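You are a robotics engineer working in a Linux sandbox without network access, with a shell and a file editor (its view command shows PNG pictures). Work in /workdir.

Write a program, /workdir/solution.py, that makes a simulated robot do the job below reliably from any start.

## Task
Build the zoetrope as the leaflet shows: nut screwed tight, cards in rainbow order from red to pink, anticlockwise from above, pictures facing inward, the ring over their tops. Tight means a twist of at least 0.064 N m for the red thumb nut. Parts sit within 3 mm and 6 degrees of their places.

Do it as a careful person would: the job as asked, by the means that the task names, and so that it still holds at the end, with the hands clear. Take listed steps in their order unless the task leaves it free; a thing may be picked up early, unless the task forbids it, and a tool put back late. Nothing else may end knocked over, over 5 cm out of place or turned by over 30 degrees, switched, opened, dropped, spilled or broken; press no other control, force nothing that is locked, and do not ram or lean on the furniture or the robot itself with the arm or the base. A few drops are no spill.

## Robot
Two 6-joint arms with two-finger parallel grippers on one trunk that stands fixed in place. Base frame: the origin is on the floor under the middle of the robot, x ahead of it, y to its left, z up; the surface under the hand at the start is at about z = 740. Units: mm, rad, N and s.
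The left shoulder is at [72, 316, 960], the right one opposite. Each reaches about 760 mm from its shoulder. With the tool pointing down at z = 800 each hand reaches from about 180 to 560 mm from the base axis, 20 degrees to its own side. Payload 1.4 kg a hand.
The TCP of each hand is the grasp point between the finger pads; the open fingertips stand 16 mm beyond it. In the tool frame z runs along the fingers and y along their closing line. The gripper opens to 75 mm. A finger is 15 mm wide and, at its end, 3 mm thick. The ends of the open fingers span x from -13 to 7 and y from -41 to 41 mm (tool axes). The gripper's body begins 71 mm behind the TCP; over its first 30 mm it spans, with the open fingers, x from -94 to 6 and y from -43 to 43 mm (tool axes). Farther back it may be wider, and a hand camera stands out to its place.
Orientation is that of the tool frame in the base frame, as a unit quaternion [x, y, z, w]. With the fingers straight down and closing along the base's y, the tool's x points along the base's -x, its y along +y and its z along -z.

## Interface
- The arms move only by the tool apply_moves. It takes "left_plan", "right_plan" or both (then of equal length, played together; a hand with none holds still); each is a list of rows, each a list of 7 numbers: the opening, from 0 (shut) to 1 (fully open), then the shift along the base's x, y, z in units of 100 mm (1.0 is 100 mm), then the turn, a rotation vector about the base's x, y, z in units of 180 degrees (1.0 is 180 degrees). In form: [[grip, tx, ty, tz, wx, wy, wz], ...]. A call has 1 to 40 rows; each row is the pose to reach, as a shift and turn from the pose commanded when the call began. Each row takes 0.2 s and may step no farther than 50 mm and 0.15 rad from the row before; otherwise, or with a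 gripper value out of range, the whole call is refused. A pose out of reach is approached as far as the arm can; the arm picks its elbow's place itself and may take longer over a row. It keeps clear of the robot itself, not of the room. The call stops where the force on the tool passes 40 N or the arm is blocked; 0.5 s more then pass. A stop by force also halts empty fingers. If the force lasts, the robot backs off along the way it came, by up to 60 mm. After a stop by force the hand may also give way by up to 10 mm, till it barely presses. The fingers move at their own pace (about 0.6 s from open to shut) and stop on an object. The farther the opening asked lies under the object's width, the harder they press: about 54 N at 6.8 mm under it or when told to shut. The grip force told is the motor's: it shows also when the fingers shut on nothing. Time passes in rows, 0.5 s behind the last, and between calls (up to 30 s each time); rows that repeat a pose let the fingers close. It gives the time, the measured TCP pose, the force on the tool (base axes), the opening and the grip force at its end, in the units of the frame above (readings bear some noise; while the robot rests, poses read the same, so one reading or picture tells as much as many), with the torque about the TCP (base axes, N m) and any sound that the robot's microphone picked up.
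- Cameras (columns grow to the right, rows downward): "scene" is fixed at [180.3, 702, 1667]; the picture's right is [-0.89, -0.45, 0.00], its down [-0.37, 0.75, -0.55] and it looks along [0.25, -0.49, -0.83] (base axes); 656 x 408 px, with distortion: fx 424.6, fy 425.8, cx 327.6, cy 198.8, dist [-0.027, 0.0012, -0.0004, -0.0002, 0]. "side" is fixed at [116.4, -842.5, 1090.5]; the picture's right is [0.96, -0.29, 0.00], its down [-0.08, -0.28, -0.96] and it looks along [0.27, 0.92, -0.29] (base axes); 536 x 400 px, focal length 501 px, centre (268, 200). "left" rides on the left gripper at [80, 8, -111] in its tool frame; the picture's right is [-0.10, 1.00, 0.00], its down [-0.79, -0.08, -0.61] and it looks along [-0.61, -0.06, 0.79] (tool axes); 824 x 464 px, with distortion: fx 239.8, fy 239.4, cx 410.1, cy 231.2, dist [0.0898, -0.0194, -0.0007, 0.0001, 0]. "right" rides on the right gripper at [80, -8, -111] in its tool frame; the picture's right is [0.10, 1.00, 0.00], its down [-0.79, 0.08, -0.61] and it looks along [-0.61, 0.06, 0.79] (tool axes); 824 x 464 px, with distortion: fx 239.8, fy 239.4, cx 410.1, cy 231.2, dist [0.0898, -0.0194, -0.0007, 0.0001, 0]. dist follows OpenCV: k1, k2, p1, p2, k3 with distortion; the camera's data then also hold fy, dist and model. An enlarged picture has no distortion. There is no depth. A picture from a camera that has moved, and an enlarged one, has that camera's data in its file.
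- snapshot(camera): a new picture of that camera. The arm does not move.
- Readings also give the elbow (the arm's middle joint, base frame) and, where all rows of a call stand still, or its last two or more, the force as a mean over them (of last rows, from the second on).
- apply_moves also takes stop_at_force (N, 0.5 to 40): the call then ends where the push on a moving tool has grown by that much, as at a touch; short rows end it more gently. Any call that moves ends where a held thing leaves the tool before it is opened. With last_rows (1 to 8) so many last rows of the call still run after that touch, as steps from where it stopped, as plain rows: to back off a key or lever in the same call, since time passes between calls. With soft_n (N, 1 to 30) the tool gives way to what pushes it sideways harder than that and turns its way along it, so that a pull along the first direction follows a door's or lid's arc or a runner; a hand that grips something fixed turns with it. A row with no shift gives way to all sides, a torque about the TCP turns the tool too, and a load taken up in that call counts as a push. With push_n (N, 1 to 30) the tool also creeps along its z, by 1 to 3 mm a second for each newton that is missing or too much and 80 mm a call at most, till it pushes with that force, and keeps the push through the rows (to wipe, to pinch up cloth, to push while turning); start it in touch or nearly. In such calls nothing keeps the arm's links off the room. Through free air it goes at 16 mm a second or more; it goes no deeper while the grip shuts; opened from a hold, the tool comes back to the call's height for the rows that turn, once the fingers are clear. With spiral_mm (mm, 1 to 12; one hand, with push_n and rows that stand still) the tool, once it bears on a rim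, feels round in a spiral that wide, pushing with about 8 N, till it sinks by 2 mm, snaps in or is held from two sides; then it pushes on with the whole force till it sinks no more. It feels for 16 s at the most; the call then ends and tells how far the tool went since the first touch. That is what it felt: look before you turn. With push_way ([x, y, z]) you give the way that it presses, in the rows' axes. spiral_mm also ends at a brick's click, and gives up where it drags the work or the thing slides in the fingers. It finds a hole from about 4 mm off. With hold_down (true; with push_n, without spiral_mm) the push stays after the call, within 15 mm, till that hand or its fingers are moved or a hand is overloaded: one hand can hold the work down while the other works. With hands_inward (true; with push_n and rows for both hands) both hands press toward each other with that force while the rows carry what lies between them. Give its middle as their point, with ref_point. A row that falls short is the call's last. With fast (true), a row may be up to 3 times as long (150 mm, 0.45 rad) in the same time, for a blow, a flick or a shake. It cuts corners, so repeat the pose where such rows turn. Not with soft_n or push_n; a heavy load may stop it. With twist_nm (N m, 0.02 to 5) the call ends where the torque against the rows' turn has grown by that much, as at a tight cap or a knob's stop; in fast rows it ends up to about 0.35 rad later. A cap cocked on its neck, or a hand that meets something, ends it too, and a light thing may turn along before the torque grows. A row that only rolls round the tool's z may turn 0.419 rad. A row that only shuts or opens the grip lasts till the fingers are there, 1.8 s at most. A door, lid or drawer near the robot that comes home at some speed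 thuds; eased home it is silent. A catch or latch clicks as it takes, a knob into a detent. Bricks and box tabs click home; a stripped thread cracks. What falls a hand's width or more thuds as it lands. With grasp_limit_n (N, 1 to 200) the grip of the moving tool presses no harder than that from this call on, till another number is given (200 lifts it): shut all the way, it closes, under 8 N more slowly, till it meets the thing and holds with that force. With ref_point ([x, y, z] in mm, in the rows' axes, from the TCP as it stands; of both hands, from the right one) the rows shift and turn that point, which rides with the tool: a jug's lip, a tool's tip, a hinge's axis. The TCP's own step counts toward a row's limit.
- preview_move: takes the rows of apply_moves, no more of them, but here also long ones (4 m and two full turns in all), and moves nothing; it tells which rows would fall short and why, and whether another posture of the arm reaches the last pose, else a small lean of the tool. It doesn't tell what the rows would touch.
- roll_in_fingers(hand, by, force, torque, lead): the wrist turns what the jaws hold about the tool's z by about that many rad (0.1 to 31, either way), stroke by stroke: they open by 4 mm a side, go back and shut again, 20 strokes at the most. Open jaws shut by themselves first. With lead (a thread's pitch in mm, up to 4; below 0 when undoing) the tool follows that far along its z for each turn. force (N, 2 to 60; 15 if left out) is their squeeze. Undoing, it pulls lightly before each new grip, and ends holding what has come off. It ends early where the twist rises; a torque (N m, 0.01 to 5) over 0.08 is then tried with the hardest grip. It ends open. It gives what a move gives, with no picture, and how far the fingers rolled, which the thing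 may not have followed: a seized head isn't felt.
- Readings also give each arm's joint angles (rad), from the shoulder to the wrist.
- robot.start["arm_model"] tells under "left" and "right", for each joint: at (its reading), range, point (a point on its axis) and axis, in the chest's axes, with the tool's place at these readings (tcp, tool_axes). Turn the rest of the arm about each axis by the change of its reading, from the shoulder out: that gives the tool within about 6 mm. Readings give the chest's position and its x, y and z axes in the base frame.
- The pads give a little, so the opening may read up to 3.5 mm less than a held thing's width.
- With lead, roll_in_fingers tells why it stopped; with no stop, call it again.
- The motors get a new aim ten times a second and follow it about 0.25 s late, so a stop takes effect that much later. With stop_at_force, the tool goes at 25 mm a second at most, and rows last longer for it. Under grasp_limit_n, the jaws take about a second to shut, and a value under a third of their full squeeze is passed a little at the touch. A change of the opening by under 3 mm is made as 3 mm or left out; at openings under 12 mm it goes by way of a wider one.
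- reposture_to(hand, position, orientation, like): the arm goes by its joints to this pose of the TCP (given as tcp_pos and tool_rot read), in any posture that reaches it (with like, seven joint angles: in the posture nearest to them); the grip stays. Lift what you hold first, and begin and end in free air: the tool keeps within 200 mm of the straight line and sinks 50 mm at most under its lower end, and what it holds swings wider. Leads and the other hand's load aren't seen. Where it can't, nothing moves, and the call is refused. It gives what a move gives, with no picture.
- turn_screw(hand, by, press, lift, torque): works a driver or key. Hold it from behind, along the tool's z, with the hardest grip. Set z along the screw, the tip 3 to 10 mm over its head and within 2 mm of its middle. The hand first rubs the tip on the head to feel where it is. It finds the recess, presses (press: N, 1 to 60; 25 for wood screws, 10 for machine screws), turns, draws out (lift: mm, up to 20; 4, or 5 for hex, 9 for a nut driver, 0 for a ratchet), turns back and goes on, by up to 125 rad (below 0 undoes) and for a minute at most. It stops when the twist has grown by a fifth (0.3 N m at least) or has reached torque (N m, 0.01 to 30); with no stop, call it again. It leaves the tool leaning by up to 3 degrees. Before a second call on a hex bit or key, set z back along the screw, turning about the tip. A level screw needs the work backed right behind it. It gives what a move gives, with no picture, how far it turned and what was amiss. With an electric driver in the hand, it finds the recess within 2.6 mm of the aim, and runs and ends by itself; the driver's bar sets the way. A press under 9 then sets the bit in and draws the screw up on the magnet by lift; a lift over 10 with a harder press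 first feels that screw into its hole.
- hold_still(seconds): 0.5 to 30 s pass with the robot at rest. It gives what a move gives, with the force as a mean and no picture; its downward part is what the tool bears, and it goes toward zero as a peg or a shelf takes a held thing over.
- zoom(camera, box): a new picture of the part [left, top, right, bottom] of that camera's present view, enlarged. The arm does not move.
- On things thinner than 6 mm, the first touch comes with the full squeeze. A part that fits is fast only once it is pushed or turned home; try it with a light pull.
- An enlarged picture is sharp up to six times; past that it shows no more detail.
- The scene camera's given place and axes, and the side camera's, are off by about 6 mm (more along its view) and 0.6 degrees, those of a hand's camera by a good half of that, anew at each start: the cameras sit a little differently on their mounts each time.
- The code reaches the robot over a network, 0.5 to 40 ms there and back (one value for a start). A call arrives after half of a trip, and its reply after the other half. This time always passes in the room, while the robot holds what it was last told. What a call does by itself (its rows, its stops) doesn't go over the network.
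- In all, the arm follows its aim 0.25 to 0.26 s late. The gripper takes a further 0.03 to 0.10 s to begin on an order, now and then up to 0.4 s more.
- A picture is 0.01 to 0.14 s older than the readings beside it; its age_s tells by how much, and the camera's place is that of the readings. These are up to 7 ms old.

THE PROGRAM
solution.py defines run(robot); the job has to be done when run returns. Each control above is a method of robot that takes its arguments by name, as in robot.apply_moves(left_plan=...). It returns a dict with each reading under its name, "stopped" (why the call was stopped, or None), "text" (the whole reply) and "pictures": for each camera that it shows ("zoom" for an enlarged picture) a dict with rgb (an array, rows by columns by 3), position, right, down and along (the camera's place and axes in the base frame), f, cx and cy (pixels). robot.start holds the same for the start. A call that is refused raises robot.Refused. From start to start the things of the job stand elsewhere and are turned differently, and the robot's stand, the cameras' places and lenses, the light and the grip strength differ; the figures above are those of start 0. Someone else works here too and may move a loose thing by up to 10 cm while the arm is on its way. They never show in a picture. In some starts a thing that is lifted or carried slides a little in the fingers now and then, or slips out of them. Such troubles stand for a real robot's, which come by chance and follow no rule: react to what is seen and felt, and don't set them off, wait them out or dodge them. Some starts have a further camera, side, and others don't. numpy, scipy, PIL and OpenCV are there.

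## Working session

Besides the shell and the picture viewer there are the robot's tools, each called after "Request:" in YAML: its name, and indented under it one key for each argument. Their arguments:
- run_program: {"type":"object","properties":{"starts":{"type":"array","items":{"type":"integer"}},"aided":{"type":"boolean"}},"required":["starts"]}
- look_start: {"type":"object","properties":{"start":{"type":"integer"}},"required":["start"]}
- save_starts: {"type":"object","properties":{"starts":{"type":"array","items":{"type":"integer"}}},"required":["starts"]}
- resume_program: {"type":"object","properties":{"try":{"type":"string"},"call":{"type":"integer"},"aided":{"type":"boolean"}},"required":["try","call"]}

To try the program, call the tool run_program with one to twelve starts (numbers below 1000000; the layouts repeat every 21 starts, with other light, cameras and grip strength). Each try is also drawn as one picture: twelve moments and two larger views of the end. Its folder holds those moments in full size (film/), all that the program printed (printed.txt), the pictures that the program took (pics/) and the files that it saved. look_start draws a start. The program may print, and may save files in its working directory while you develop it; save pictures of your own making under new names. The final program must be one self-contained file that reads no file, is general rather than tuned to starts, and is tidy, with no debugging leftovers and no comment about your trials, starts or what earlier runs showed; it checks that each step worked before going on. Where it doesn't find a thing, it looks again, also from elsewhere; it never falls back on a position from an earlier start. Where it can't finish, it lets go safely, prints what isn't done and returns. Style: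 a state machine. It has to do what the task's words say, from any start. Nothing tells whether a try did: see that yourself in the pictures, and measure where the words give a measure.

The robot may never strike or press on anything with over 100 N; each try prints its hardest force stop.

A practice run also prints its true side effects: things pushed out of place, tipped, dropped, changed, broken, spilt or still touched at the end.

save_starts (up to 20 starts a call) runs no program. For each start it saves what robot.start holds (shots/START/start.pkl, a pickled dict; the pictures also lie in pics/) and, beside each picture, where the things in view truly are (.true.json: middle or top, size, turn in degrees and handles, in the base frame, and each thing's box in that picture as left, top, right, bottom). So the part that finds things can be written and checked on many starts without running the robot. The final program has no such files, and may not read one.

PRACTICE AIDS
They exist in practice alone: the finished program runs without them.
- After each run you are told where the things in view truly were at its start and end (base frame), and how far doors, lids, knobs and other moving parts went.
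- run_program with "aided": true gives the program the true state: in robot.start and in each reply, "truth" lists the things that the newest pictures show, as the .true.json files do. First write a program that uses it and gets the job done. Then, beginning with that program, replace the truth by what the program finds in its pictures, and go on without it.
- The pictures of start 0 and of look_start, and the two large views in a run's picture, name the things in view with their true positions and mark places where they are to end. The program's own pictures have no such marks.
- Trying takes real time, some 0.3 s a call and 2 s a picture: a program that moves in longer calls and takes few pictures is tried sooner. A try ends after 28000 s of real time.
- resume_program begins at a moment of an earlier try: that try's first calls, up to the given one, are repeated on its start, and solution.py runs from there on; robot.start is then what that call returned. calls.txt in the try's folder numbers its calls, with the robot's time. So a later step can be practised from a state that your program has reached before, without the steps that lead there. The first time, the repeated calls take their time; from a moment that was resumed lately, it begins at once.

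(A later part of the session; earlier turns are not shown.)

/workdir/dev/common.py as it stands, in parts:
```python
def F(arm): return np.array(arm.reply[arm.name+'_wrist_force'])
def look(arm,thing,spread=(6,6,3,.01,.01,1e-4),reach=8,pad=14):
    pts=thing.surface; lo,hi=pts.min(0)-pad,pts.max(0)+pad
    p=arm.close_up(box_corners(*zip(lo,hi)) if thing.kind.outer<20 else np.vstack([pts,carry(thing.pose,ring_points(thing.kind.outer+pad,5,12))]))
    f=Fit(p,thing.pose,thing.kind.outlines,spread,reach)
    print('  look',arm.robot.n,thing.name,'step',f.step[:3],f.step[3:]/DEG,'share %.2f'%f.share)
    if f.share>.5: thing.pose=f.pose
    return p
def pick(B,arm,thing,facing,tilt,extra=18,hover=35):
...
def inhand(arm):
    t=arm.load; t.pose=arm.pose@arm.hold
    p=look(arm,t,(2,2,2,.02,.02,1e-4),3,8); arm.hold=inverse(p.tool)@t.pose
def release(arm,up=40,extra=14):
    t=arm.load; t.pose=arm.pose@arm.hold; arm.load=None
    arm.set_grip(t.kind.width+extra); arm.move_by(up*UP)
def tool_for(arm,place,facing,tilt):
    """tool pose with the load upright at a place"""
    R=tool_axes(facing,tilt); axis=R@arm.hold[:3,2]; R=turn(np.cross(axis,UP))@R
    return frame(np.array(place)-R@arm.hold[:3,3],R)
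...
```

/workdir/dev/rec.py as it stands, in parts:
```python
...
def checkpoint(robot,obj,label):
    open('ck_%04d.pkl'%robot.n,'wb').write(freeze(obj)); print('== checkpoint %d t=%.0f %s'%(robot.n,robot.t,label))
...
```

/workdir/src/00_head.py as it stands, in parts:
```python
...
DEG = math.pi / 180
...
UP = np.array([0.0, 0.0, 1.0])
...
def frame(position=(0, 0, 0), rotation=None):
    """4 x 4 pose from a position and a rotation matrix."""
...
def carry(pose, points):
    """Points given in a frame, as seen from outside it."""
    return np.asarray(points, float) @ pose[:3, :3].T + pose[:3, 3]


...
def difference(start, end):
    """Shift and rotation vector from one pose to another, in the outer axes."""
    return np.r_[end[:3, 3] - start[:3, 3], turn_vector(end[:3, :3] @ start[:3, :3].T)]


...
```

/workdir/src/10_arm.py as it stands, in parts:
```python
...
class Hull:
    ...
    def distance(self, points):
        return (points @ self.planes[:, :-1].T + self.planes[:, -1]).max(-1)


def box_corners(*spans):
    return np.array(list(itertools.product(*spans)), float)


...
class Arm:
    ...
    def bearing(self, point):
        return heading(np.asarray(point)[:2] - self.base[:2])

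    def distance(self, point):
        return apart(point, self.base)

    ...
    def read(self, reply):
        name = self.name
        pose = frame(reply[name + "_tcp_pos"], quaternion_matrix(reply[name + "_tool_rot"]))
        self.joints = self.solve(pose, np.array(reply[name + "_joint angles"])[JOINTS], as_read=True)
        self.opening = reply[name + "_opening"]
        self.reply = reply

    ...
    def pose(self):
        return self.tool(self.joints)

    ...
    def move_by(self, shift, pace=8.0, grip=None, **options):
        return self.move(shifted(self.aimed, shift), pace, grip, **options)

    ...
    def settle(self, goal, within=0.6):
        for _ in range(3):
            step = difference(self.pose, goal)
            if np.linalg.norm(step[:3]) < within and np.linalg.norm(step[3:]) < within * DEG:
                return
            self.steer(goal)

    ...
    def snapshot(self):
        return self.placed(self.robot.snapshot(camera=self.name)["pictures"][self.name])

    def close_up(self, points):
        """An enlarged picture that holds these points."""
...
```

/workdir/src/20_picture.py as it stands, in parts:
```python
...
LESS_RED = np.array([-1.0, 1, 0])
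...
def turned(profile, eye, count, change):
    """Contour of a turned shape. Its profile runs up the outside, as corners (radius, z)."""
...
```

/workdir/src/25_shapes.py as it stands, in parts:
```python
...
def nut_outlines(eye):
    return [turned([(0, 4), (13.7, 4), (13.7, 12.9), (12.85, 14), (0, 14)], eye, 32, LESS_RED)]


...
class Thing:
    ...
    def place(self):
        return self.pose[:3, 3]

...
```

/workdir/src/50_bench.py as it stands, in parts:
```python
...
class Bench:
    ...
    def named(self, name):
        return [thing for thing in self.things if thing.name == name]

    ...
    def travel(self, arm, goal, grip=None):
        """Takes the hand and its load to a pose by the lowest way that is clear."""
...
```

```bash
cd /workdir && cat src/40_calibration.py src/50_bench.py dev/build.py dev/rec.py dev/common.py dev/e7.py dev/off.py dev/ps.py
```

```text
# ---------------------------------------------------------------- calibration

# How far a single view may stray from the calibrated arm.
VIEW_SPREAD = np.r_[[0.7] * 3, [0.15 * DEG] * 3]


def into_frame(pose):
    """Matrix that turns a small motion of a frame into one of a frame at `pose` within it."""
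    rotation, skew = pose[:3, :3].T, np.cross(np.eye(3), pose[:3, 3])
    return np.block([[rotation, -rotation @ skew], [np.zeros((3, 3)), rotation]])


class Adjustment:
    """Fits both arms' faults and the things' places on the table to many pictures at once."""

    def __init__(self, arms, pictures):
        self.arms, self.pictures = arms, pictures
        self.strays = np.zeros((len(pictures), 6))
        self.slopes = [self.fault_slopes(picture) for picture in pictures]

    @staticmethod
    def camera(picture, faults=None):
        return picture.arm.tool(picture.joints, faults) @ picture.arm.camera_in_tool(faults)

    def fault_slopes(self, picture):
        back, size = inverse(self.camera(picture)), FAULT_SPREAD * 0.01
        moved = [back @ self.camera(picture, picture.arm.faults + change) for change in np.diag(size)]
        return np.array([difference(np.eye(4), pose) for pose in moved]).T / size

    def relocate(self):
        for picture, stray in zip(self.pictures, self.strays):
            picture.locate()
            picture.pose = picture.pose @ nudge(stray)

    def improve(self, things, sightings, tolerance):
        """One step of robust least squares on sightings given as (picture, thing, sighting)."""
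        count = len(FAULT_SPREAD)
        spread = np.r_[np.tile(FAULT_SPREAD, 2), np.tile(VIEW_SPREAD, len(self.pictures)),
                       np.ravel([(100, 100, 0.1 if thing.name == "rack" else 1e-4) for thing in things])]
        state = np.r_[self.arms[0].faults, self.arms[1].faults, self.strays.ravel(), np.zeros(3 * len(things))]
        matrix, vector = np.diag(1 / spread ** 2), state / spread ** 2
        first_thing = 2 * count + self.strays.size
        for view, index, sighting in sightings:
            picture = self.pictures[view]
            in_camera = inverse(picture.pose) @ things[index].pose
            a, b = sighting.normal_equations(in_camera, tolerance)
            by_camera = -into_frame(in_camera)
            slopes = np.c_[by_camera @ self.slopes[view], by_camera, np.eye(6)[:, [0, 1, 5]]]
            terms = np.r_[self.arms.index(picture.arm) * count + np.arange(count),
                          2 * count + 6 * view + np.arange(6), first_thing + 3 * index + np.arange(3)]
            matrix[np.ix_(terms, terms)] += slopes.T @ a @ slopes
            vector[terms] += slopes.T @ b
        state = state - np.linalg.solve(matrix, vector)
        self.arms[0].faults, self.arms[1].faults = state[:count], state[count:2 * count]
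        self.strays = state[2 * count:first_thing].reshape(-1, 6)
        for thing, (x, y, yaw) in zip(things, state[first_thing:].reshape(-1, 3)):
            thing.pose = thing.pose @ upright(x, y, 0, yaw)
        self.relocate()

    def fit_edges(self, things, reaches):
        """Tells, for each thing, how many of its edge points were met."""
        for reach in reaches:
            sightings = []
            for (view, picture), (index, thing) in itertools.product(enumerate(self.pictures), enumerate(things)):
                sighting = Sighting.of_edges(picture, inverse(picture.pose) @ thing.pose, thing.kind.outlines, reach)
                if len(sighting.points) >= max(6, 0.4 * sighting.expected):
                    sightings.append((view, index, sighting))
            for tolerance in (reach / 1.5, reach / 3):
                self.improve(things, sightings, tolerance)
        hits = np.zeros(len(things))
        for view, index, sighting in sightings:
            hits[index] += sighting.hits(inverse(self.pictures[view].pose) @ things[index].pose, 1.0)
        self.sightings = sightings
        return hits


def clusters(spots, radius):
    """Middles and weights of the groups among (place, score) pairs, the best first."""
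    spots, groups = list(spots), []
    while spots:
        places, weights = np.array([p for p, _ in spots]), np.array([s for _, s in spots]) ** 3
        near = np.linalg.norm(places[:, None] - places, axis=-1) < radius
        members = near[np.argmax(near @ weights)]
        groups.append((np.average(places[members], 0, weights[members]), weights[members].sum()))
        spots = [spot for spot, taken in zip(spots, members) if not taken]
    return groups


def find_racks(charts, stand):
    """Poses of the two long wooden bars."""
    weights = [chart.shown * chart.steepness for chart in charts]
    votes = [is_made_of("wood", chart.tones) * 1.0 - is_made_of("table", chart.tones) for chart in charts]
    evidence = (sum(w * v for w, v in zip(weights, votes)) / (sum(weights) + 0.05)).astype(np.float32)
    evidence[np.linalg.norm(GRID - stand.place, axis=-1) < 75] = -1
    span = np.arange(-54, 55) * CELL
    angles, scores = np.arange(0, 180, 3) * DEG, []
    for angle in angles:
        along = np.abs(span[:, None] * math.cos(angle) + span * math.sin(angle))
        across = np.abs(span * math.cos(angle) - span[:, None] * math.sin(angle))
        inside, rim = (along < 135) & (across < 25), (along < 155) & (across < 40)
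        kernel = (inside * 2.0 - rim) / inside.sum()
        scores.append(cv2.filter2D(evidence, -1, kernel.astype(np.float32), borderType=cv2.BORDER_CONSTANT))
    best, turned = np.max(scores, 0), np.argmax(scores, 0)
    racks = []
    while len(racks) < 2 and best.max() > 0.5:
        index = np.unravel_index(best.argmax(), best.shape)
        racks.append(Thing("rack", upright(*GRID[index][:2], TABLE, angles[turned[index]])))
        racks[-1].score = best.max()
        local = np.abs(carry(inverse(racks[-1].pose), GRID))
        best[(local[..., 0] < 220) & (local[..., 1] < 50)] = 0
    return racks


def calibrate(arms, pictures):
    """Calibrates both arms on the things that the pictures show, and returns those things."""
    adjustment = Adjustment(arms, pictures)
    charts = [Chart(picture) for picture in pictures]
    things, sightings = [], []
    for name in ("stand", "turntable", "ring", "nut"):
        spots = [(view, *spot) for view, chart in enumerate(charts) for spot in chart.find(KINDS[name], 0.4)[:1]]
        for middle, _ in clusters([spot[1:] for spot in spots], 90)[:1]:
            sightings += [(view, len(things), Sighting.of_middle(pictures[view], pictures[view].pixel_of(place)))
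                          for view, place, _ in spots if apart(place, middle) < 130]
            things.append(Thing(name, upright(*middle[:2])))
    for tolerance in (40, 25, 15, 10, 7, 5, 4):
        adjustment.improve(things, sightings, tolerance)
    adjustment.fit_edges(things, (14, 9, 6))
    charts, things = [Chart(picture) for picture in pictures], []
    for name, count in (("stand", 1), ("turntable", 1), ("ring", 1), ("nut", 1), ("collar", 2)):
        spots = [spot for chart in charts for spot in chart.find(KINDS[name], 0.55)]
        groups = clusters(spots, 20)
        things += [Thing(name, upright(*middle[:2])) for middle, _ in groups[:count]]
        calibrate.log[name] = [round(float(w), 1) for _, w in groups]
    if things and things[0].name == "stand":
        things += find_racks(charts, things[0])
    hits = adjustment.fit_edges(things, (8, 5, 3, 2))
    calibrate.adjustment = adjustment; calibrate.all = things; calibrate.log["hits"]=hits
    return [thing for thing, count in zip(things, hits) if count >= 12]
calibrate.log={}


def calibrate_fingers(arm, picture):
    """Finds where the camera sits against the fingers."""
    fit = Fit(picture, np.eye(4), finger_outlines(picture.opening), [3.0] * 3 + [1e-4] * 3, 6, None,
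              arm.camera_in_tool())
    if fit.share > 0.4:
        arm.camera_shift = arm.camera_shift - fit.pose[:3, 3]
    return fit
# ---------------------------------------------------------------- moving among the things

# Views of the survey: bearing from the arm's base toward its own side, radius, height, tilt, roll.
SURVEY = {
    "left": [(28, 360, 1000, 5, 0), (12, 450, 930, 0, -90), (0, 450, 950, 10, 0), (0, 330, 1000, 0, 0),
             (-30, 400, 925, 0, 85), (-28, 450, 950, 10, 20), (-38, 330, 990, 0, 0), (-48, 430, 930, 0, -40),
             (-22, 440, 925, 0, -80)],
    "right": [(5, 330, 1000, 0, 0), (-5, 440, 925, 0, 85), (-12, 450, 950, 10, 0), (-32, 330, 990, 0, 0),
              (-42, 470, 950, 15, -10), (-48, 430, 930, 0, -40), (-22, 440, 925, 0, -80)],
}


class Bench:
    """The things on the table, and ways for the hands among them."""

    def __init__(self, arms):
        self.arms, self.things = arms, []

    def named(self, name):
        return [thing for thing in self.things if thing.name == name]

    def obstacles(self, skip=()):
        held = [arm.load for arm in self.arms]
        return np.vstack([np.zeros((1, 3))] + [t.surface for t in self.things if t not in skip and t not in held])

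    @staticmethod
    def gap(solids, pose, obstacles):
        """Least distance of solids that ride on the tool from the table and the obstacles."""
        near = carry(inverse(pose), obstacles[np.linalg.norm(obstacles - pose[:3, 3], axis=1) < 280])
        gaps = [carry(pose, solid.corners)[:, 2].min() - TABLE for solid in solids]
        return min(gaps + [solid.distance(near).min() for solid in solids if len(near)])

    def travel(self, arm, goal, grip=None):
        """Takes the hand and its load to a pose by the lowest way that is clear."""
        end = arm.solve(goal)
        if end is None:
            raise Trouble(f"the {arm.name} arm cannot reach its next pose")
        self.park(self.arms[1 - self.arms.index(arm)])
        solids, obstacles = hand_solids(max(arm.opening, grip or 0)), self.obstacles()
        if arm.load:
            solids.append(Hull(carry(arm.hold, arm.load.kind.corners)))
        margin = min(15.0, *(self.gap(solids, arm.tool(joints), obstacles) - 1.5 for joints in (arm.aim, end)))
        lowest = min(arm.aimed[2, 3], goal[2, 3])
        for lift in (0, 30, 60, 90, 120, 160, 200, 250):
            stations = [arm.above(joints, lowest + lift) for joints in (arm.aim, end)] + [end]
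            if all(self.gap(solids, arm.tool(joints), obstacles) > margin for joints in arm.through(stations, 12)):
                break
        arm.parked = False
        if arm.play(arm.through(stations), grip):
            raise Trouble(f"the {arm.name} hand was stopped on its way")

    def park(self, arm):
        if not arm.parked:
            arm.parked = True
            goal = arm.drawn_in(arm.polar(arm.side * 45 * DEG, 300, 990))
            arm.play(arm.through([arm.above(arm.aim, 990), goal]))

    def survey(self):
        pictures = []
        for arm in self.arms:
            for bearing, radius, z, tilt, roll in SURVEY[arm.name]:
                view = arm.polar(arm.side * bearing * DEG, radius, z, tilt * DEG, arm.side * roll * DEG)
                self.travel(arm, arm.tool(arm.drawn_in(view)), FULL_OPENING)
                pictures.append(arm.snapshot())
            fit = calibrate_fingers(arm, arm.close_up(carry(arm.pose, box_corners((-20, 8), (-62, 62), (-45, 28)))))
            print(arm.name, "camera shift", arm.camera_shift.round(1), "share", round(fit.share, 2))
        for picture in pictures:
            picture.locate()
        self.things = calibrate(self.arms, pictures)
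        return pictures


def grasp_pose(thing, facing, tilt, pose=None):
    """The tool pose that takes an upright round thing by its middle."""
    pose = thing.pose if pose is None else pose
    rotation = tool_axes(facing, tilt)
    bite = 6.0 if thing.kind.height < 20 else 10.0
    middle = rotation @ (PAD_X, 0, TIP - bite)
    lowest = (box_corners((-7.1, 5.5), (0,), (TIP,)) @ rotation.T)[:, 2].min()
    return frame(carry(pose, thing.kind.floor * UP) - (middle[0], middle[1], lowest), rotation)
"""build.py script.py [checkpoint file] -> solution.py"""
import sys,glob,base64,zlib,os,re
os.chdir('/workdir')
s='\n\n'.join(open(f).read() for f in sorted(glob.glob('src/*.py')))+open('dev/rec.py').read()
if len(sys.argv)>2:
    n=int(re.findall(r'ck_(\d+)',sys.argv[2])[0])
    s+='CHECKPOINT=(%d,_zl.decompress(_b64.b64decode(%r)))\n'%(n,base64.b64encode(zlib.compress(open(sys.argv[2],'rb').read())))
s+=(open('dev/common.py').read() if '/e' in sys.argv[1] else '')+open(sys.argv[1]).read()
compile(s,'solution.py','exec'); open('solution.py','w').write(s); print(len(s.split('\n')),'lines')


# ---- development recorder
import pickle as _pk, base64 as _b64, zlib as _zl, io as _io
np.set_printoptions(precision=2, suppress=True, linewidth=170)
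class Recorder:
    def __init__(s,robot,n=0):
        s._r=robot; s.start=robot.start; s.Refused=robot.Refused; s.log=[]; s.n=n; s.truth=[]; s.t=0; s.note(robot.start)
    def note(s,r):
        if r.get('truth'): s.truth=r['truth']
    def __getattr__(s,name):
        if name.startswith('__'): raise AttributeError(name)
        f=getattr(s._r,name)
        def call(**kw):
            r=f(**kw); s.n+=1; s.note(r)
            if r.get('stopped'): print('   [call %d] STOPPED'%s.n,r['stopped'])
            extra=[l for l in r.get('text','').split('\n') if name not in('zoom','snapshot') and not l.startswith(('left_','right_','t:','chest','left joints allow','right joints allow'))]
            if extra: print('   [call %d %s]'%(s.n,name),' / '.join(extra)[:400])
            s.log.append((name,kw,{k:(v if k!='pictures' else {c:{a:b for a,b in p.items() if a!='rgb'} for c,p in v.items()}) for k,v in r.items()}))
            if 't' in r: s.t=r['t']
            return r
        return call
    def dump(s):
        _pk.dump(({k:v for k,v in s.start.items()},s.log),open('calls.pkl','wb'))
def _classes():
    return {k:v for k,v in globals().items() if isinstance(v,type)}
def freeze(obj):
    """plain-data copy of the program's objects"""
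    memo={}; C={v:k for k,v in _classes().items()}
    def go(o):
        if isinstance(o,Recorder): return ('#robot',)
        if isinstance(o,Kind): return ('#kind',[k for k,v in KINDS.items() if v is o][0])
        if type(o) in C:
            if id(o) in memo: return ('#ref',id(o))
            memo[id(o)]=1
            return ('#obj',id(o),C[type(o)],{k:go(v) for k,v in o.__dict__.items() if k not in('image','reply','blind') and not callable(v)})
        if isinstance(o,(list,tuple,set)): return ('#seq',type(o).__name__,[go(v) for v in o])
        if isinstance(o,dict): return ('#dict',[(go(k),go(v)) for k,v in o.items()])
        return ('#val',o)
    return _pk.dumps(go(obj))
def thaw(blob,robot):
    memo={}; C=_classes()
    def go(t):
        if t[0]=='#robot': return robot
        if t[0]=='#kind': return KINDS[t[1]]
        if t[0]=='#ref': return memo[t[1]]
        if t[0]=='#obj':
            o=memo[t[1]]=C[t[2]].__new__(C[t[2]])
            for k,v in t[3].items(): setattr(o,k,go(v))
            return o
        if t[0]=='#seq': return {'list':list,'tuple':tuple,'set':set}[t[1]](go(v) for v in t[2])
        if t[0]=='#dict': return {go(k):go(v) for k,v in t[1]}
        return t[1]
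    return go(_pk.loads(blob))
def checkpoint(robot,obj,label):
    open('ck_%04d.pkl'%robot.n,'wb').write(freeze(obj)); print('== checkpoint %d t=%.0f %s'%(robot.n,robot.t,label))
CHECKPOINT=None
def F(arm): return np.array(arm.reply[arm.name+'_wrist_force'])
def look(arm,thing,spread=(6,6,3,.01,.01,1e-4),reach=8,pad=14):
    pts=thing.surface; lo,hi=pts.min(0)-pad,pts.max(0)+pad
    p=arm.close_up(box_corners(*zip(lo,hi)) if thing.kind.outer<20 else np.vstack([pts,carry(thing.pose,ring_points(thing.kind.outer+pad,5,12))]))
    f=Fit(p,thing.pose,thing.kind.outlines,spread,reach)
    print('  look',arm.robot.n,thing.name,'step',f.step[:3],f.step[3:]/DEG,'share %.2f'%f.share)
    if f.share>.5: thing.pose=f.pose
    return p
def pick(B,arm,thing,facing,tilt,extra=18,hover=35):
    G=grasp_pose(thing,facing,tilt)
    back=lambda G: raised(G,max(hover,thing.kind.height-thing.kind.floor+15)) 
    B.travel(arm,back(G),thing.kind.width+extra+10)
    look(arm,thing)
    G=grasp_pose(thing,facing,tilt)
    arm.steer(back(G)); arm.grip=thing.kind.width+extra; arm.steer(G); arm.settle(G)
    print('  at grasp err',difference(arm.pose,G)[:3],'F',F(arm))
    arm.set_grip(0,grasp_limit_n=thing.kind.squeeze)
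    print('  closed',arm.opening,arm.reply[arm.name+'_grasp_force'],'err',difference(arm.pose,G)[:3],'F',F(arm))
    arm.load=thing; arm.hold=inverse(arm.pose)@thing.pose; arm.hold[1,3]=0
    arm.move_by(30*UP); print('  lifted',arm.opening,'sag',difference(arm.aimed,arm.pose)[:3],'F',F(arm))
    inhand(arm)
def inhand(arm):
    t=arm.load; t.pose=arm.pose@arm.hold
    p=look(arm,t,(2,2,2,.02,.02,1e-4),3,8); arm.hold=inverse(p.tool)@t.pose
def release(arm,up=40,extra=14):
    t=arm.load; t.pose=arm.pose@arm.hold; arm.load=None
    arm.set_grip(t.kind.width+extra); arm.move_by(up*UP)
def tool_for(arm,place,facing,tilt):
    """tool pose with the load upright at a place"""
    R=tool_axes(facing,tilt); axis=R@arm.hold[:3,2]; R=turn(np.cross(axis,UP))@R
    return frame(np.array(place)-R@arm.hold[:3,3],R)
def run(robot):
    robot=Recorder(robot,CHECKPOINT[0] if CHECKPOINT else 0)
    try:
        if CHECKPOINT: B=thaw(CHECKPOINT[1],robot)
        else:
            B=Bench([Arm(robot,n) for n in('left','right')]); B.survey()
            for t in B.things: print(t.name,t.place)
            checkpoint(robot,B,'surveyed')
        main(robot,B)
    finally: robot.dump()
def lower(arm,to,step=3):
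    while (arm.pose@arm.hold)[2,3]>to+1:
        z=(arm.pose@arm.hold)[2,3]
        arm.move_by(-min(step,z-to)*UP); p=(arm.pose@arm.hold)[:3,3]
        print('  down',p,'lag',difference(arm.aimed,arm.pose)[:3],'F',F(arm))
        if difference(arm.aimed,arm.pose)[2]>6: return False
    return True
def main(robot,B):
    L,R=B.arms
    stand=B.named('stand')[0]; S=stand.place.copy()
    c=B.named('collar')[0]
    pick(B,L,c,L.bearing(c.place),0)
    face=L.bearing(S)
    out=np.array([math.cos(face),math.sin(face),0])
    B.travel(L,tool_for(L,S+128*UP+10*out,face,0)); inhand(L); look(L,stand); S=stand.place.copy()
    L.settle(tool_for(L,S+119*UP,face,0)); 
    L.close_up(carry(L.pose,box_corners((-15,15),(-20,20),(0,50))))
    ok=lower(L,S[2]+95,4); L.close_up(carry(L.pose,box_corners((-15,15),(-20,20),(0,50))))
    if ok: L.move_by(-30*UP); lower(L,S[2]+45,10)
    release(L,85); c.pose=frame(S+38*UP); look(L,stand)
    checkpoint(robot,B,'collar on')
    t=B.named('turntable')[0]
    pick(B,L,t,L.bearing(t.place),28*DEG)
    B.travel(L,tool_for(L,S+130*UP+70*out,face,28*DEG)); inhand(L); look(L,stand); S=stand.place.copy()
    L.settle(tool_for(L,S+120*UP,face,28*DEG)); inhand(L);  L.settle(tool_for(L,S+120*UP,face,28*DEG))
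    L.snapshot()
    checkpoint(robot,B,'turntable over')
    ok=lower(L,S[2]+51,4)
    L.snapshot()
    checkpoint(robot,B,'turntable lowered')
"""offline harness: loads src and a recorded run"""
import sys,glob,pickle,os,json,time,numpy as np,cv2
sys.path.insert(0,'/workdir/dev')
from kin import layout
for _f in sorted(glob.glob('/workdir/src/*.py')):
    exec(compile(open(_f).read(),_f,'exec'),globals())
np.set_printoptions(precision=2,suppress=True,linewidth=170)
class Fake:
    def __init__(s,st): s.start=st
exec(open('/workdir/dev/rec.py').read())
def load(d,ck=None):
    st,log=pickle.load(open(d+'/calls.pkl','rb'))
    r=Fake(st)
    if ck:
        global STATE
        STATE=thaw(open(ck,'rb').read(),r); B=getattr(STATE,'bench',STATE); arms={a.name:a for a in B.arms}; n0=int(ck.split('_')[-1][:-4])
    else: arms={n:Arm(r,n) for n in('left','right')}; n0=0
    pics={}; files=[f for f in sorted(glob.glob(d+'/pics/*.png'),key=lambda f:int(os.path.basename(f).split('_')[0])) if not os.path.basename(f).startswith('000_')]
    files=files[len(files)-sum(l[0] in('zoom','snapshot') for l in log):]
    for i,(name,kw,rep) in enumerate(log):
        if 'left_tcp_pos' in rep:
            for a in arms.values():
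                if name not in('zoom','snapshot') : a.read(rep)
        if name in('zoom','snapshot'): f=files.pop(0)
        if name in('zoom','snapshot') and kw['camera'] in arms:
            key='zoom' if name=='zoom' else kw['camera']
            data=dict(rep['pictures'][key]); data['rgb']=cv2.imread(f)[...,::-1]
            p=arms[kw['camera']].placed(data); p.n=i+1+n0; p.zoom=name=='zoom'; pics[p.n]=p
    return arms,pics,log
def truth(s):
    out={}
    for t in layout(s%21): out.setdefault(t['name'],[]).append(t)
    return out
def overlay(p,items,scale=2,crop=None,gain=1.3,margin=0.015,reach=3,camera=None):
    """items: list of (pose, outlines)"""
    im=np.clip(p.image*gain,0,255).astype(np.uint8); im=cv2.resize(im,None,fx=scale,fy=scale,interpolation=cv2.INTER_CUBIC)
    allp=[]
    for pose,ol in items:
        ic=inverse(p.pose if camera is None else camera)@pose
        for o in ol(inverse(ic)[:3,3]):
            seen=carry(ic,o.points); px=p.pixels(seen)[p.shows(seen,margin)]; allp.append(px)
            for u in px: cv2.circle(im,tuple(((u+.5)*scale*16-8).round().astype(int)),20,(0,255,0),-1,cv2.LINE_AA,4)
        if reach:
            sg=Sighting.of_edges(p,ic,ol,reach,margin)
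            for u in sg.targets: cv2.circle(im,tuple(((u+.5)*scale*16-8).round().astype(int)),14,(255,0,255),-1,cv2.LINE_AA,4)
    if crop:
        px=np.vstack(allp)
        if len(px):
            lo=np.maximum(0,(px.min(0)-crop)*scale).astype(int); hi=((px.max(0)+crop)*scale).astype(int); im=im[lo[1]:hi[1],lo[0]:hi[0]]
    return im
def tile(ims,cols,path='/workdir/tmp/m.png',size=None):
    if size: ims=[cv2.resize(i,None,fx=min(size[0]/i.shape[1],size[1]/i.shape[0]),fy=min(size[0]/i.shape[1],size[1]/i.shape[0]),interpolation=cv2.INTER_AREA) for i in ims]
    h=max(i.shape[0] for i in ims); w=max(i.shape[1] for i in ims)
    ims=[np.pad(i,((0,h-i.shape[0]),(0,w-i.shape[1]),(0,0))) for i in ims]
    while len(ims)%cols: ims.append(ims[0]*0)
    cv2.imwrite(path,np.vstack([np.hstack(ims[i:i+cols]) for i in range(0,len(ims),cols)])[...,::-1])
import sys,glob,cv2,os
sys.path.insert(0,'/workdir/dev')
from sheet import sheet
d=sys.argv[1]; pat=sys.argv[2]; cols=int(sys.argv[3]); w=int(sys.argv[4])
if ',' in pat or pat.isdigit():
    fs=[f for n in pat.split(',') for f in sorted(glob.glob(d+'/pics/%03d_*.png'%int(n)))]
elif '-' in pat and pat.replace('-','').isdigit():
    a,b=map(int,pat.split('-')); fs=[f for f in sorted(glob.glob(d+'/pics/*.png')) if a<=int(os.path.basename(f).split('_')[0])<=b]
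else: fs=sorted(glob.glob(d+'/pics/'+pat+'.png'))
sheet([cv2.imread(f)[...,::-1] for f in fs],cols,'/workdir/tmp/m.png',w=w,labels=[os.path.basename(f)[:-4] for f in fs],gain=float(sys.argv[5]) if len(sys.argv)>5 else 1.2)
print(len(fs))
```

View /workdir/start0/pics/000_scene.png

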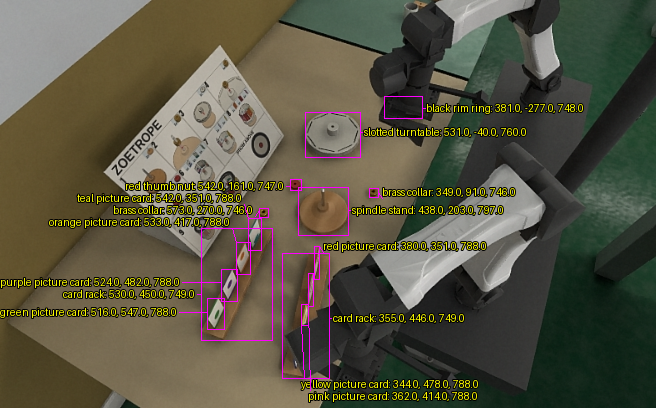

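```bash
cd /workdir && python3 - <<'E'
s=open('src/25_shapes.py').read()
s=s.replace("return [turned([(0, 4), (13.7, 4), (13.7, 12.9), (12.85, 14), (0, 14)], eye, 32, LESS_RED)]","return [turned([(0, 4), (13.4, 4), (13.4, 12.9), (12.6, 14), (0, 14)], eye, 32, LESS_RED)]")
open('src/25_shapes.py','w').write(s)
E
cat > dev/e10.py <<'E'
def lower(arm,to,step=3):
    while (arm.pose@arm.hold)[2,3]>to+1:
        z=(arm.pose@arm.hold)[2,3]
        arm.move_by(-min(step,z-to)*UP); p=(arm.pose@arm.hold)[:3,3]
        print('  down',p,'lag',difference(arm.aimed,arm.pose)[:3],'F',F(arm))
        if difference(arm.aimed,arm.pose)[2]>6: return False
    return True
def near(L): L.close_up(carry(L.pose,box_corners((-15,15),(-20,20),(0,50))))
def main(robot,B):
    L,R=B.arms
    stand=B.named('stand')[0]; S=stand.place.copy()
    c,c2=B.named('collar')
    print([ (t.name,t.place) for t in B.things])
    pick(B,L,c,L.bearing(c.place),0)
    face=L.bearing(S)
    out=np.array([math.cos(face),math.sin(face),0])
    B.travel(L,tool_for(L,S+128*UP+10*out,face,0)); inhand(L); look(L,stand); S=stand.place.copy()
    L.settle(tool_for(L,S+119*UP,face,0)); near(L)
    ok=lower(L,S[2]+95,4); near(L)
    if not ok: return
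    L.move_by(-30*UP); lower(L,S[2]+45,10)
    release(L,85); c.pose=frame(S+38*UP); look(L,stand)
    checkpoint(robot,B,'collar on')
    t=B.named('turntable')[0]
    pick(B,L,t,L.bearing(t.place),28*DEG)
    B.travel(L,tool_for(L,S+130*UP+70*out,face,28*DEG)); inhand(L); look(L,stand); S=stand.place.copy()
    L.settle(tool_for(L,S+120*UP,face,28*DEG)); inhand(L);  L.settle(tool_for(L,S+120*UP,face,28*DEG))
    ok=lower(L,S[2]+51,6)
    if not ok: return
    release(L,70); L.snapshot()
    checkpoint(robot,B,'turntable on')
    pick(B,L,c2,L.bearing(c2.place),(0 if L.distance(c2.place)<470 else 20)*DEG)
    checkpoint(robot,B,'collar 2 held')
E
python3 dev/build.py dev/e10.py runs/011_start0/ck_0057.pkl; ls runs
```

```text
1170 lines
002_start0
003_start0
004_start0
005_start0
006_start0
006_start5
007_start0
008_start0
008_start21
009_start0
009_start11
009_start13
009_start17
009_start18
009_start3
010_start0
011_start0
012_start0
013_start0
014_start0
```

Request:
resume_program:
  try: "runs/011_start0"
  call: 57

```text
start 0: the program ran to its end; ended at 151 s after 73 calls; force stops 0; side effects: zo collar2 is still touched; picture: runs/015_start0/film.png
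truly, at the start (base frame, mm): spindle stand middle [438.0, 203.0, 797.0], turned 95.0 degrees; brass collar middle [349.0, 91.0, 746.0], turned 175.0 degrees; brass collar middle [573.0, 270.0, 746.0], turned 45.0 degrees; slotted turntable middle [531.0, -40.0, 760.0], turned -79.0 degrees; red picture card middle [380.0, 351.0, 788.0], turned 106.0 degrees; orange picture card middle [533.0, 417.0, 788.0], turned 98.0 degrees; yellow picture card middle [344.0, 478.0, 788.0], turned 106.0 degrees; green picture card middle [516.0, 547.0, 788.0], turned 98.0 degrees; teal picture card middle [542.0, 351.0, 788.0], turned 98.0 degrees; blue picture card middle [326.0, 541.0, 788.0], turned 106.0 degrees; purple picture card middle [524.0, 482.0, 788.0], turned 98.0 degrees; pink picture card middle [362.0, 414.0, 788.0], turned 106.0 degrees; black rim ring middle [381.0, -277.0, 748.0], turned 42.0 degrees; red thumb nut middle [542.0, 161.0, 747.0], turned 49.0 degrees; card rack middle [355.0, 446.0, 749.0], turned -74.0 degrees; card rack middle [530.0, 450.0, 749.0], turned -82.0 degrees
truly, at the end (base frame, mm): spindle stand middle [445.0, 134.0, 797.0], turned 86.0 degrees; brass collar middle [445.0, 133.0, 786.0], turned -170.0 degrees; brass collar middle [573.0, 271.0, 775.0], turned 45.0 degrees; slotted turntable middle [445.0, 133.0, 812.0], turned -66.0 degrees; red picture card middle [380.0, 351.0, 788.0], turned 106.0 degrees; orange picture card middle [533.0, 417.0, 788.0], turned 98.0 degrees; yellow picture card middle [344.0, 478.0, 788.0], turned 106.0 degrees; green picture card middle [516.0, 547.0, 788.0], turned 98.0 degrees; teal picture card middle [542.0, 351.0, 788.0], turned 98.0 degrees; blue picture card middle [326.0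, 541.0, 788.0], turned 106.0 degrees; purple picture card middle [524.0, 482.0, 788.0], turned 98.0 degrees; pink picture card middle [362.0, 414.0, 788.0], turned 106.0 degrees; black rim ring middle [381.0, -277.0, 748.0], turned 42.0 degrees; red thumb nut middle [542.0, 161.0, 747.0], turned 49.0 degrees; leaflet middle [742.0, 237.0, 873.0], turned -88.0 degrees; card rack middle [530.0, 450.0, 749.0], turned -82.0 degrees
47 1.19] F [-0.2 -0.4  1. ]
  down [439.18 128.54 845.  ] lag [1.08 0.2  0.7 ] F [0.6 0.1 0.4]
  down [440.01 128.18 840.51] lag [ 1.79 -0.18  0.19] F [ 7.1 -3.6 -0.7]
  down [439.62 128.19 837.81] lag [ 1.4  -0.16  1.49] F [0.2 0.1 1.7]
  down [440.05 128.8  833.52] lag [1.83 0.45 1.2 ] F [-0.2 -0.7  1.6]
  down [439.86 128.61 832.52] lag [1.63 0.25 1.74] F [-0.3  0.4  0.8]
  down [440.14 128.9  792.2 ] lag [1.88 0.58 1.42] F [ 0.2 -0.3  0.6]
  down [440.05 128.83 782.13] lag [1.74 0.52 1.34] F [ 1.8 -0.9  0.8]
  look 85 stand step [ 0.16 -0.17  0.42] [ 0.09 -0.06  0.  ] share 0.92
== checkpoint 85 t=108 collar on
  look 87 turntable step [ 2.14 -0.72 -1.3 ] [0.14 0.55 0.  ] share 1.00
  at grasp err [ 0.15 -0.38  0.5 ] F [ 0.  -1.2  0.3]
  closed 30.9 53.6 err [ 0.04 -1.18  1.29] F [-4.4  1.8  0.1]
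  lifted 30.9 sag [-2.79  2.06 -4.14] F [-3.1  2.8 -3. ]
  look 95 turntable step [ 0.32 -0.65  0.1 ] [ 0.15  0.18 -0.  ] share 1.00
  look 97 turntable step [-0.41  0.26  0.06] [-0.02 -0.15 -0.  ] share 0.68
  look 98 stand step [2.31 1.65 0.51] [-0.  0. -0.] share 0.31
  look 102 turntable step [-0.56  0.24 -0.09] [-0.04  0.15 -0.  ] share 0.71
  down [438.69 128.27 851.58] lag [-1.81  1.43  0.62] F [ 0.6 -1.1  0.9]
  down [438.96 128.86 844.82] lag [-1.55  1.94 -0.14] F [-0.3 -1.1 -0.5]
  down [439.47 129.23 839.36] lag [-1.21  2.35  0.37] F [0.3 0.2 1.3]
  down [439.62 129.25 832.49] lag [-1.05  2.37 -0.49] F [ 4.3 -1.6 -0.4]
  down [439.99 129.67 826.62] lag [-0.6   2.77 -0.35] F [-2.   0.5 -1.6]
  down [440.04 129.68 820.95] lag [-0.55  2.79 -0.02] F [-1.  -0.2  0.4]
  down [439.77 129.01 815.29] lag [-0.9   2.21  0.3 ] F [-0.4 -0.2 -0.6]
  down [439.65 128.54 809.21] lag [-0.95  1.72  0.23] F [-2.8  1.6 -1.7]
  down [439.72 128.75 802.55] lag [-0.88  1.93 -0.43] F [ 0.6 -0.7  0.3]
  down [439.72 128.14 796.8 ] lag [-1.03  1.35 -0.2 ] F [ 1.1 -0.9  0.5]
  down [439.71 127.97 791.42] lag [-0.97  1.16  0.43] F [-0.2  0.  -0.7]
  down [440.53 128.55 789.54] lag [-0.15  1.75  1.57] F [-3.8  1.4  3.1]
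  down [440.5  128.34 789.25] lag [-0.26  1.55  2.4 ] F [-3.   1.6  5.8]
== checkpoint 120 t=141 turntable on
  look 122 collar step [ 2.55  1.85 -2.33] [ 0.    0.14 -0.  ] share 1.00
  at grasp err [ 0.32 -0.4   0.76] F [ 3.2 -0.3 -0.6]
  closed 20.7 54.3 err [ 0.03 -0.69 -0.03] F [ 3.7 -0.2 -0.9]
  lifted 20.7 sag [-0.54  0.69 -0.23] F [-0.3  0.1 -1.8]
  look 130 collar step [ 0.72 -0.25  0.66] [0.26 0.25 0.  ] share 1.00
== checkpoint 130 t=151 collar 2 held
```

```bash
cd /workdir && head -30 runs/015_start0/printed.txt && cat >> dev/common.py <<'E'
def lower(arm,to,step=3):
    while (arm.pose@arm.hold)[2,3]>to+1:
        z=(arm.pose@arm.hold)[2,3]
        arm.move_by(-min(step,z-to)*UP); p=(arm.pose@arm.hold)[:3,3]
        print('  down',p,'lag',difference(arm.aimed,arm.pose)[:3],'F',F(arm))
        if difference(arm.aimed,arm.pose)[2]>5: return False
    return True
def near(L): return L.close_up(carry(L.pose,box_corners((-15,15),(-20,20),(0,50))))
E
cat > dev/e11.py <<'E'
def main(robot,B):
    L,R=B.arms
    stand=B.named('stand')[0]; S=stand.place.copy(); t=B.named('turntable')[0]; t.pose=frame(S+52*UP)
    c2=L.load
    face=L.bearing(S)
    out=np.array([math.cos(face),math.sin(face),0])
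    B.travel(L,tool_for(L,S+128*UP+10*out,face,20*DEG)); inhand(L); look(L,t); S=t.place-52*UP
    L.settle(tool_for(L,S+119*UP,face,20*DEG)); near(L)
    ok=lower(L,S[2]+93,4); near(L)
    if not ok: return
    release(L,40); c2.pose=frame(S+92*UP); look(L,t); near(L)
    checkpoint(robot,B,'collar 2 on')
    n=B.named('nut')[0]
    pick(B,L,n,L.bearing(n.place)+80*DEG,0)
    B.travel(L,tool_for(L,S+128*UP+15*out,face,0)); inhand(L); look(L,t); S=t.place-52*UP; near(L)
    L.settle(tool_for(L,S+119*UP,face,0)); near(L)
    checkpoint(robot,B,'nut over')
    ok=lower(L,S[2]+106,2); near(L)
    checkpoint(robot,B,'nut on tip')
E
python3 dev/build.py dev/e11.py runs/015_start0/ck_0130.pkl
```

```text
[('stand', array([438.82, 130.24, 738.06])), ('turntable', array([519.99, -44.13, 740.  ])), ('ring', array([ 368.86, -279.21,  740.  ])), ('nut', array([534.71, 155.31, 740.  ])), ('collar', array([341.72,  89.3 , 740.  ])), ('collar', array([567.14, 263.18, 740.  ])), ('rack', array([352.45, 441.38, 740.  ])), ('rack', array([526.74, 442.  , 740.  ]))]
  look 59 collar step [ 1.63 -2.21 -1.07] [-0.09  0.17  0.  ] share 1.00
  at grasp err [-0.17 -0.19  0.42] F [-3.1  1.5  1.9]
  closed 20.1 53.4 err [-0.17 -0.19  0.32] F [0.3 0.7 2.9]
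  lifted 20.1 sag [ 0.65  1.08 -1.93] F [-0.1  0.  -2.9]
  look 65 collar step [ 0.49 -0.71 -0.66] [0.12 0.22 0.  ] share 1.00
  look 67 collar step [-0.16 -0.08  0.15] [-0.23 -0.09 -0.  ] share 1.00
  look 68 stand step [ 0.15 -1.85 -1.08] [ 0.02 -0.05  0.  ] share 0.96
  down [439.21 129.02 852.  ] lag [ 1.15  0.67 -0.3 ] F [ 2.5 -0.7  0.4]
  down [439.86 128.82 849.5 ] lag [1.75 0.47 1.19] F [-0.2 -0.4  1. ]
  down [439.18 128.54 845.  ] lag [1.08 0.2  0.7 ] F [0.6 0.1 0.4]
  down [440.01 128.18 840.51] lag [ 1.79 -0.18  0.19] F [ 7.1 -3.6 -0.7]
  down [439.62 128.19 837.81] lag [ 1.4  -0.16  1.49] F [0.2 0.1 1.7]
  down [440.05 128.8  833.52] lag [1.83 0.45 1.2 ] F [-0.2 -0.7  1.6]
  down [439.86 128.61 832.52] lag [1.63 0.25 1.74] F [-0.3  0.4  0.8]
  down [440.14 128.9  792.2 ] lag [1.88 0.58 1.42] F [ 0.2 -0.3  0.6]
  down [440.05 128.83 782.13] lag [1.74 0.52 1.34] F [ 1.8 -0.9  0.8]
  look 85 stand step [ 0.16 -0.17  0.42] [ 0.09 -0.06  0.  ] share 0.92
== checkpoint 85 t=108 collar on
  look 87 turntable step [ 2.14 -0.72 -1.3 ] [0.14 0.55 0.  ] share 1.00
  at grasp err [ 0.15 -0.38  0.5 ] F [ 0.  -1.2  0.3]
  closed 30.9 53.6 err [ 0.04 -1.18  1.29] F [-4.4  1.8  0.1]
  lifted 30.9 sag [-2.79  2.06 -4.14] F [-3.1  2.8 -3. ]
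  look 95 turntable step [ 0.32 -0.65  0.1 ] [ 0.15  0.18 -0.  ] share 1.00
  look 97 turntable step [-0.41  0.26  0.06] [-0.02 -0.15 -0.  ] share 0.68
  look 98 stand step [2.31 1.65 0.51] [-0.  0. -0.] share 0.31
  look 102 turntable step [-0.56  0.24 -0.09] [-0.04  0.15 -0.  ] share 0.71
  down [438.69 128.27 851.58] lag [-1.81  1.43  0.62] F [ 0.6 -1.1  0.9]
  down [438.96 128.86 844.82] lag [-1.55  1.94 -0.14] F [-0.3 -1.1 -0.5]
  down [439.47 129.23 839.36] lag [-1.21  2.35  0.37] F [0.3 0.2 1.3]
1164 lines
```

Request:
resume_program:
  try: "runs/015_start0"
  call: 130

```text
start 0: the program crashed; ended at 181 s after 29 calls; force stops 5, the hardest at 48 N; side effects: none; picture: runs/016_start0/film.png
truly, at the start (base frame, mm): spindle stand middle [438.0, 203.0, 797.0], turned 95.0 degrees; brass collar middle [349.0, 91.0, 746.0], turned 175.0 degrees; brass collar middle [573.0, 270.0, 746.0], turned 45.0 degrees; slotted turntable middle [531.0, -40.0, 760.0], turned -79.0 degrees; red picture card middle [380.0, 351.0, 788.0], turned 106.0 degrees; orange picture card middle [533.0, 417.0, 788.0], turned 98.0 degrees; yellow picture card middle [344.0, 478.0, 788.0], turned 106.0 degrees; green picture card middle [516.0, 547.0, 788.0], turned 98.0 degrees; teal picture card middle [542.0, 351.0, 788.0], turned 98.0 degrees; blue picture card middle [326.0, 541.0, 788.0], turned 106.0 degrees; purple picture card middle [524.0, 482.0, 788.0], turned 98.0 degrees; pink picture card middle [362.0, 414.0, 788.0], turned 106.0 degrees; black rim ring middle [381.0, -277.0, 748.0], turned 42.0 degrees; red thumb nut middle [542.0, 161.0, 747.0], turned 49.0 degrees; card rack middle [355.0, 446.0, 749.0], turned -74.0 degrees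; card rack middle [530.0, 450.0, 749.0], turned -82.0 degrees
truly, at the end (base frame, mm): spindle stand middle [429.0, 136.0, 797.0], turned 79.0 degrees; brass collar middle [429.0, 135.0, 786.0], turned -179.0 degrees; brass collar middle [429.0, 136.0, 838.0], turned 7.0 degrees; slotted turntable middle [429.0, 135.0, 812.0], turned -80.0 degrees; red picture card middle [380.0, 351.0, 788.0], turned 106.0 degrees; orange picture card middle [533.0, 417.0, 788.0], turned 98.0 degrees; yellow picture card middle [344.0, 478.0, 788.0], turned 106.0 degrees; green picture card middle [516.0, 547.0, 788.0], turned 98.0 degrees; teal picture card middle [542.0, 351.0, 788.0], turned 98.0 degrees; blue picture card middle [326.0, 541.0, 788.0], turned 106.0 degrees; purple picture card middle [524.0, 482.0, 788.0], turned 98.0 degrees; pink picture card middle [362.0, 414.0, 788.0], turned 106.0 degrees; black rim ring middle [381.0, -277.0, 748.0], turned 42.0 degrees; red thumb nut middle [542.0, 161.0, 747.0], turned 49.0 degrees; leaflet middle [742.0, 237.0, 873.0], turned -88.0 degrees; card rack middle [530.0, 450.0, 749.0], turned -82.0 degrees
d one
   [call 153 apply_moves] stops so far: 2, the hardest at 46 N / stopped in row 8 (left hand): the force on the tool passed its limit at 46 N (the readings are from after the stop); the commanded pose is now the measured one
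   [call 154] STOPPED stopped in row 8 (left hand): the force on the tool passed its limit at 48 N (the readings are from after the stop); the commanded pose is now the measured one
   [call 154 apply_moves] stops so far: 3, the hardest at 48 N / stopped in row 8 (left hand): the force on the tool passed its limit at 48 N (the readings are from after the stop); the commanded pose is now the measured one
   [call 155] STOPPED stopped in row 9 (left hand): the force on the tool passed its limit at 46 N (the readings are from after the stop); the commanded pose is now the measured one
   [call 155 apply_moves] stops so far: 4, the hardest at 48 N / stopped in row 9 (left hand): the force on the tool passed its limit at 46 N (the readings are from after the stop); the commanded pose is now the measured one
   [call 156] STOPPED stopped in row 9 (left hand): the force on the tool passed its limit at 44 N (the readings are from after the stop); the commanded pose is now the measured one
   [call 156 apply_moves] stops so far: 5, the hardest at 48 N / stopped in row 9 (left hand): the force on the tool passed its limit at 44 N (the readings are from after the stop); the commanded pose is now the measured one
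  at grasp err [ 41.91  12.74 -59.57] F [-3.5  2.3 11.2]
   [call 157 apply_moves] stops so far: 5, the hardest at 48 N
  closed 0.0 28.6 err [ 35.05  20.18 -60.8 ] F [-1.1  0.8 12.2]
   [call 158 apply_moves] stops so far: 5, the hardest at 48 N
  lifted 0.0 sag [  3.5    1.41 -12.65] F [-2.4  0.3 -0.8]
  look 159 nut step [0. 0. 0.] [0. 0. 0.] share 0.00
Traceback (most recent call last):
  File "solution.py", line 1135, in run
    main(robot,B)
    ~~~~^^^^^^^^^
  File "solution.py", line 1159, in main
    B.travel(L,tool_for(L,S+128*UP+15*out,face,0)); inhand(L); look(L,t); S=t.place-52*UP; near(L)
    ~~~~~~~~^^^^^^^^^^^^^^^^^^^^^^^^^^^^^^^^^^^^^^
  File "solution.py", line 994, in travel
    raise Trouble(f"the {arm.name} arm cannot reach its next pose")
<run_path>.Trouble: the left arm cannot reach its next pose
```

```bash
cd /workdir && head -c 3800 runs/016_start0/printed.txt
```

```text
  look 132 collar step [-0.59  0.1  -0.36] [0.8  1.05 0.  ] share 1.00
  look 133 turntable step [0.59 1.32 2.08] [-0.    0.32  0.  ] share 0.91
  down [439.29 128.7  855.19] lag [-1.27  0.4   1.43] F [-0.3  0.1  1.3]
  down [438.48 129.02 851.3 ] lag [-2.04  0.72  1.55] F [ 0.6 -0.2  0.9]
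  down [439.85 129.21 847.62] lag [-0.71  0.91  1.86] F [-0.1  0.   0.2]
  down [439.64 129.53 844.03] lag [-0.88  1.22  2.28] F [ 0.  -0.7  0.9]
  down [440.55 129.18 838.94] lag [0.06 0.83 1.21] F [-0.2  0.4  2. ]
  down [440.62 129.88 835.57] lag [0.09 1.53 1.82] F [-0.1 -0.1  1.5]
  down [440.29 129.94 831.2 ] lag [-0.27  1.64  0.52] F [ 4.4 -1.8  0.2]
  look 148 turntable step [-0.04  0.51  0.14] [-0.02  0.1  -0.  ] share 1.00
== checkpoint 149 t=164 collar 2 on
  look 151 nut step [ 0.8  -0.02 -4.17] [0.07 0.09 0.  ] share 0.41
   [call 152] STOPPED stopped in row 5 (left hand): the force on the tool passed its limit at 44 N (the readings are from after the stop); the commanded pose is now the measured one
   [call 152 apply_moves] stops so far: 1, the hardest at 44 N / stopped in row 5 (left hand): the force on the tool passed its limit at 44 N (the readings are from after the stop); the commanded pose is now the measured one
   [call 153] STOPPED stopped in row 8 (left hand): the force on the tool passed its limit at 46 N (the readings are from after the stop); the commanded pose is now the measured one
   [call 153 apply_moves] stops so far: 2, the hardest at 46 N / stopped in row 8 (left hand): the force on the tool passed its limit at 46 N (the readings are from after the stop); the commanded pose is now the measured one
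   [call 154] STOPPED stopped in row 8 (left hand): the force on the tool passed its limit at 48 N (the readings are from after the stop); the commanded pose is now the measured one
   [call 154 apply_moves] stops so far: 3, the hardest at 48 N / stopped in row 8 (left hand): the force on the tool passed its limit at 48 N (the readings are from after the stop); the commanded pose is now the measured one
   [call 155] STOPPED stopped in row 9 (left hand): the force on the tool passed its limit at 46 N (the readings are from after the stop); the commanded pose is now the measured one
   [call 155 apply_moves] stops so far: 4, the hardest at 48 N / stopped in row 9 (left hand): the force on the tool passed its limit at 46 N (the readings are from after the stop); the commanded pose is now the measured one
   [call 156] STOPPED stopped in row 9 (left hand): the force on the tool passed its limit at 44 N (the readings are from after the stop); the commanded pose is now the measured one
   [call 156 apply_moves] stops so far: 5, the hardest at 48 N / stopped in row 9 (left hand): the force on the tool passed its limit at 44 N (the readings are from after the stop); the commanded pose is now the measured one
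  at grasp err [ 41.91  12.74 -59.57] F [-3.5  2.3 11.2]
   [call 157 apply_moves] stops so far: 5, the hardest at 48 N
  closed 0.0 28.6 err [ 35.05  20.18 -60.8 ] F [-1.1  0.8 12.2]
   [call 158 apply_moves] stops so far: 5, the hardest at 48 N
  lifted 0.0 sag [  3.5    1.41 -12.65] F [-2.4  0.3 -0.8]
  look 159 nut step [0. 0. 0.] [0. 0. 0.] share 0.00
Traceback (most recent call last):
  File "solution.py", line 1135, in run
    main(robot,B)
    ~~~~^^^^^^^^^
  File "solution.py", line 1159, in main
    B.travel(L,tool_for(L,S+128*UP+15*out,face,0)); inhand(L); look(L,t); S=t.place-52*UP; near(L)
    ~~~~~~~~^^^^^^^^^^^^^^^^^^^^^^^^^^^^^^^^^^^^^^
  File "solution.py", line 994, in travel
    raise Trou
```

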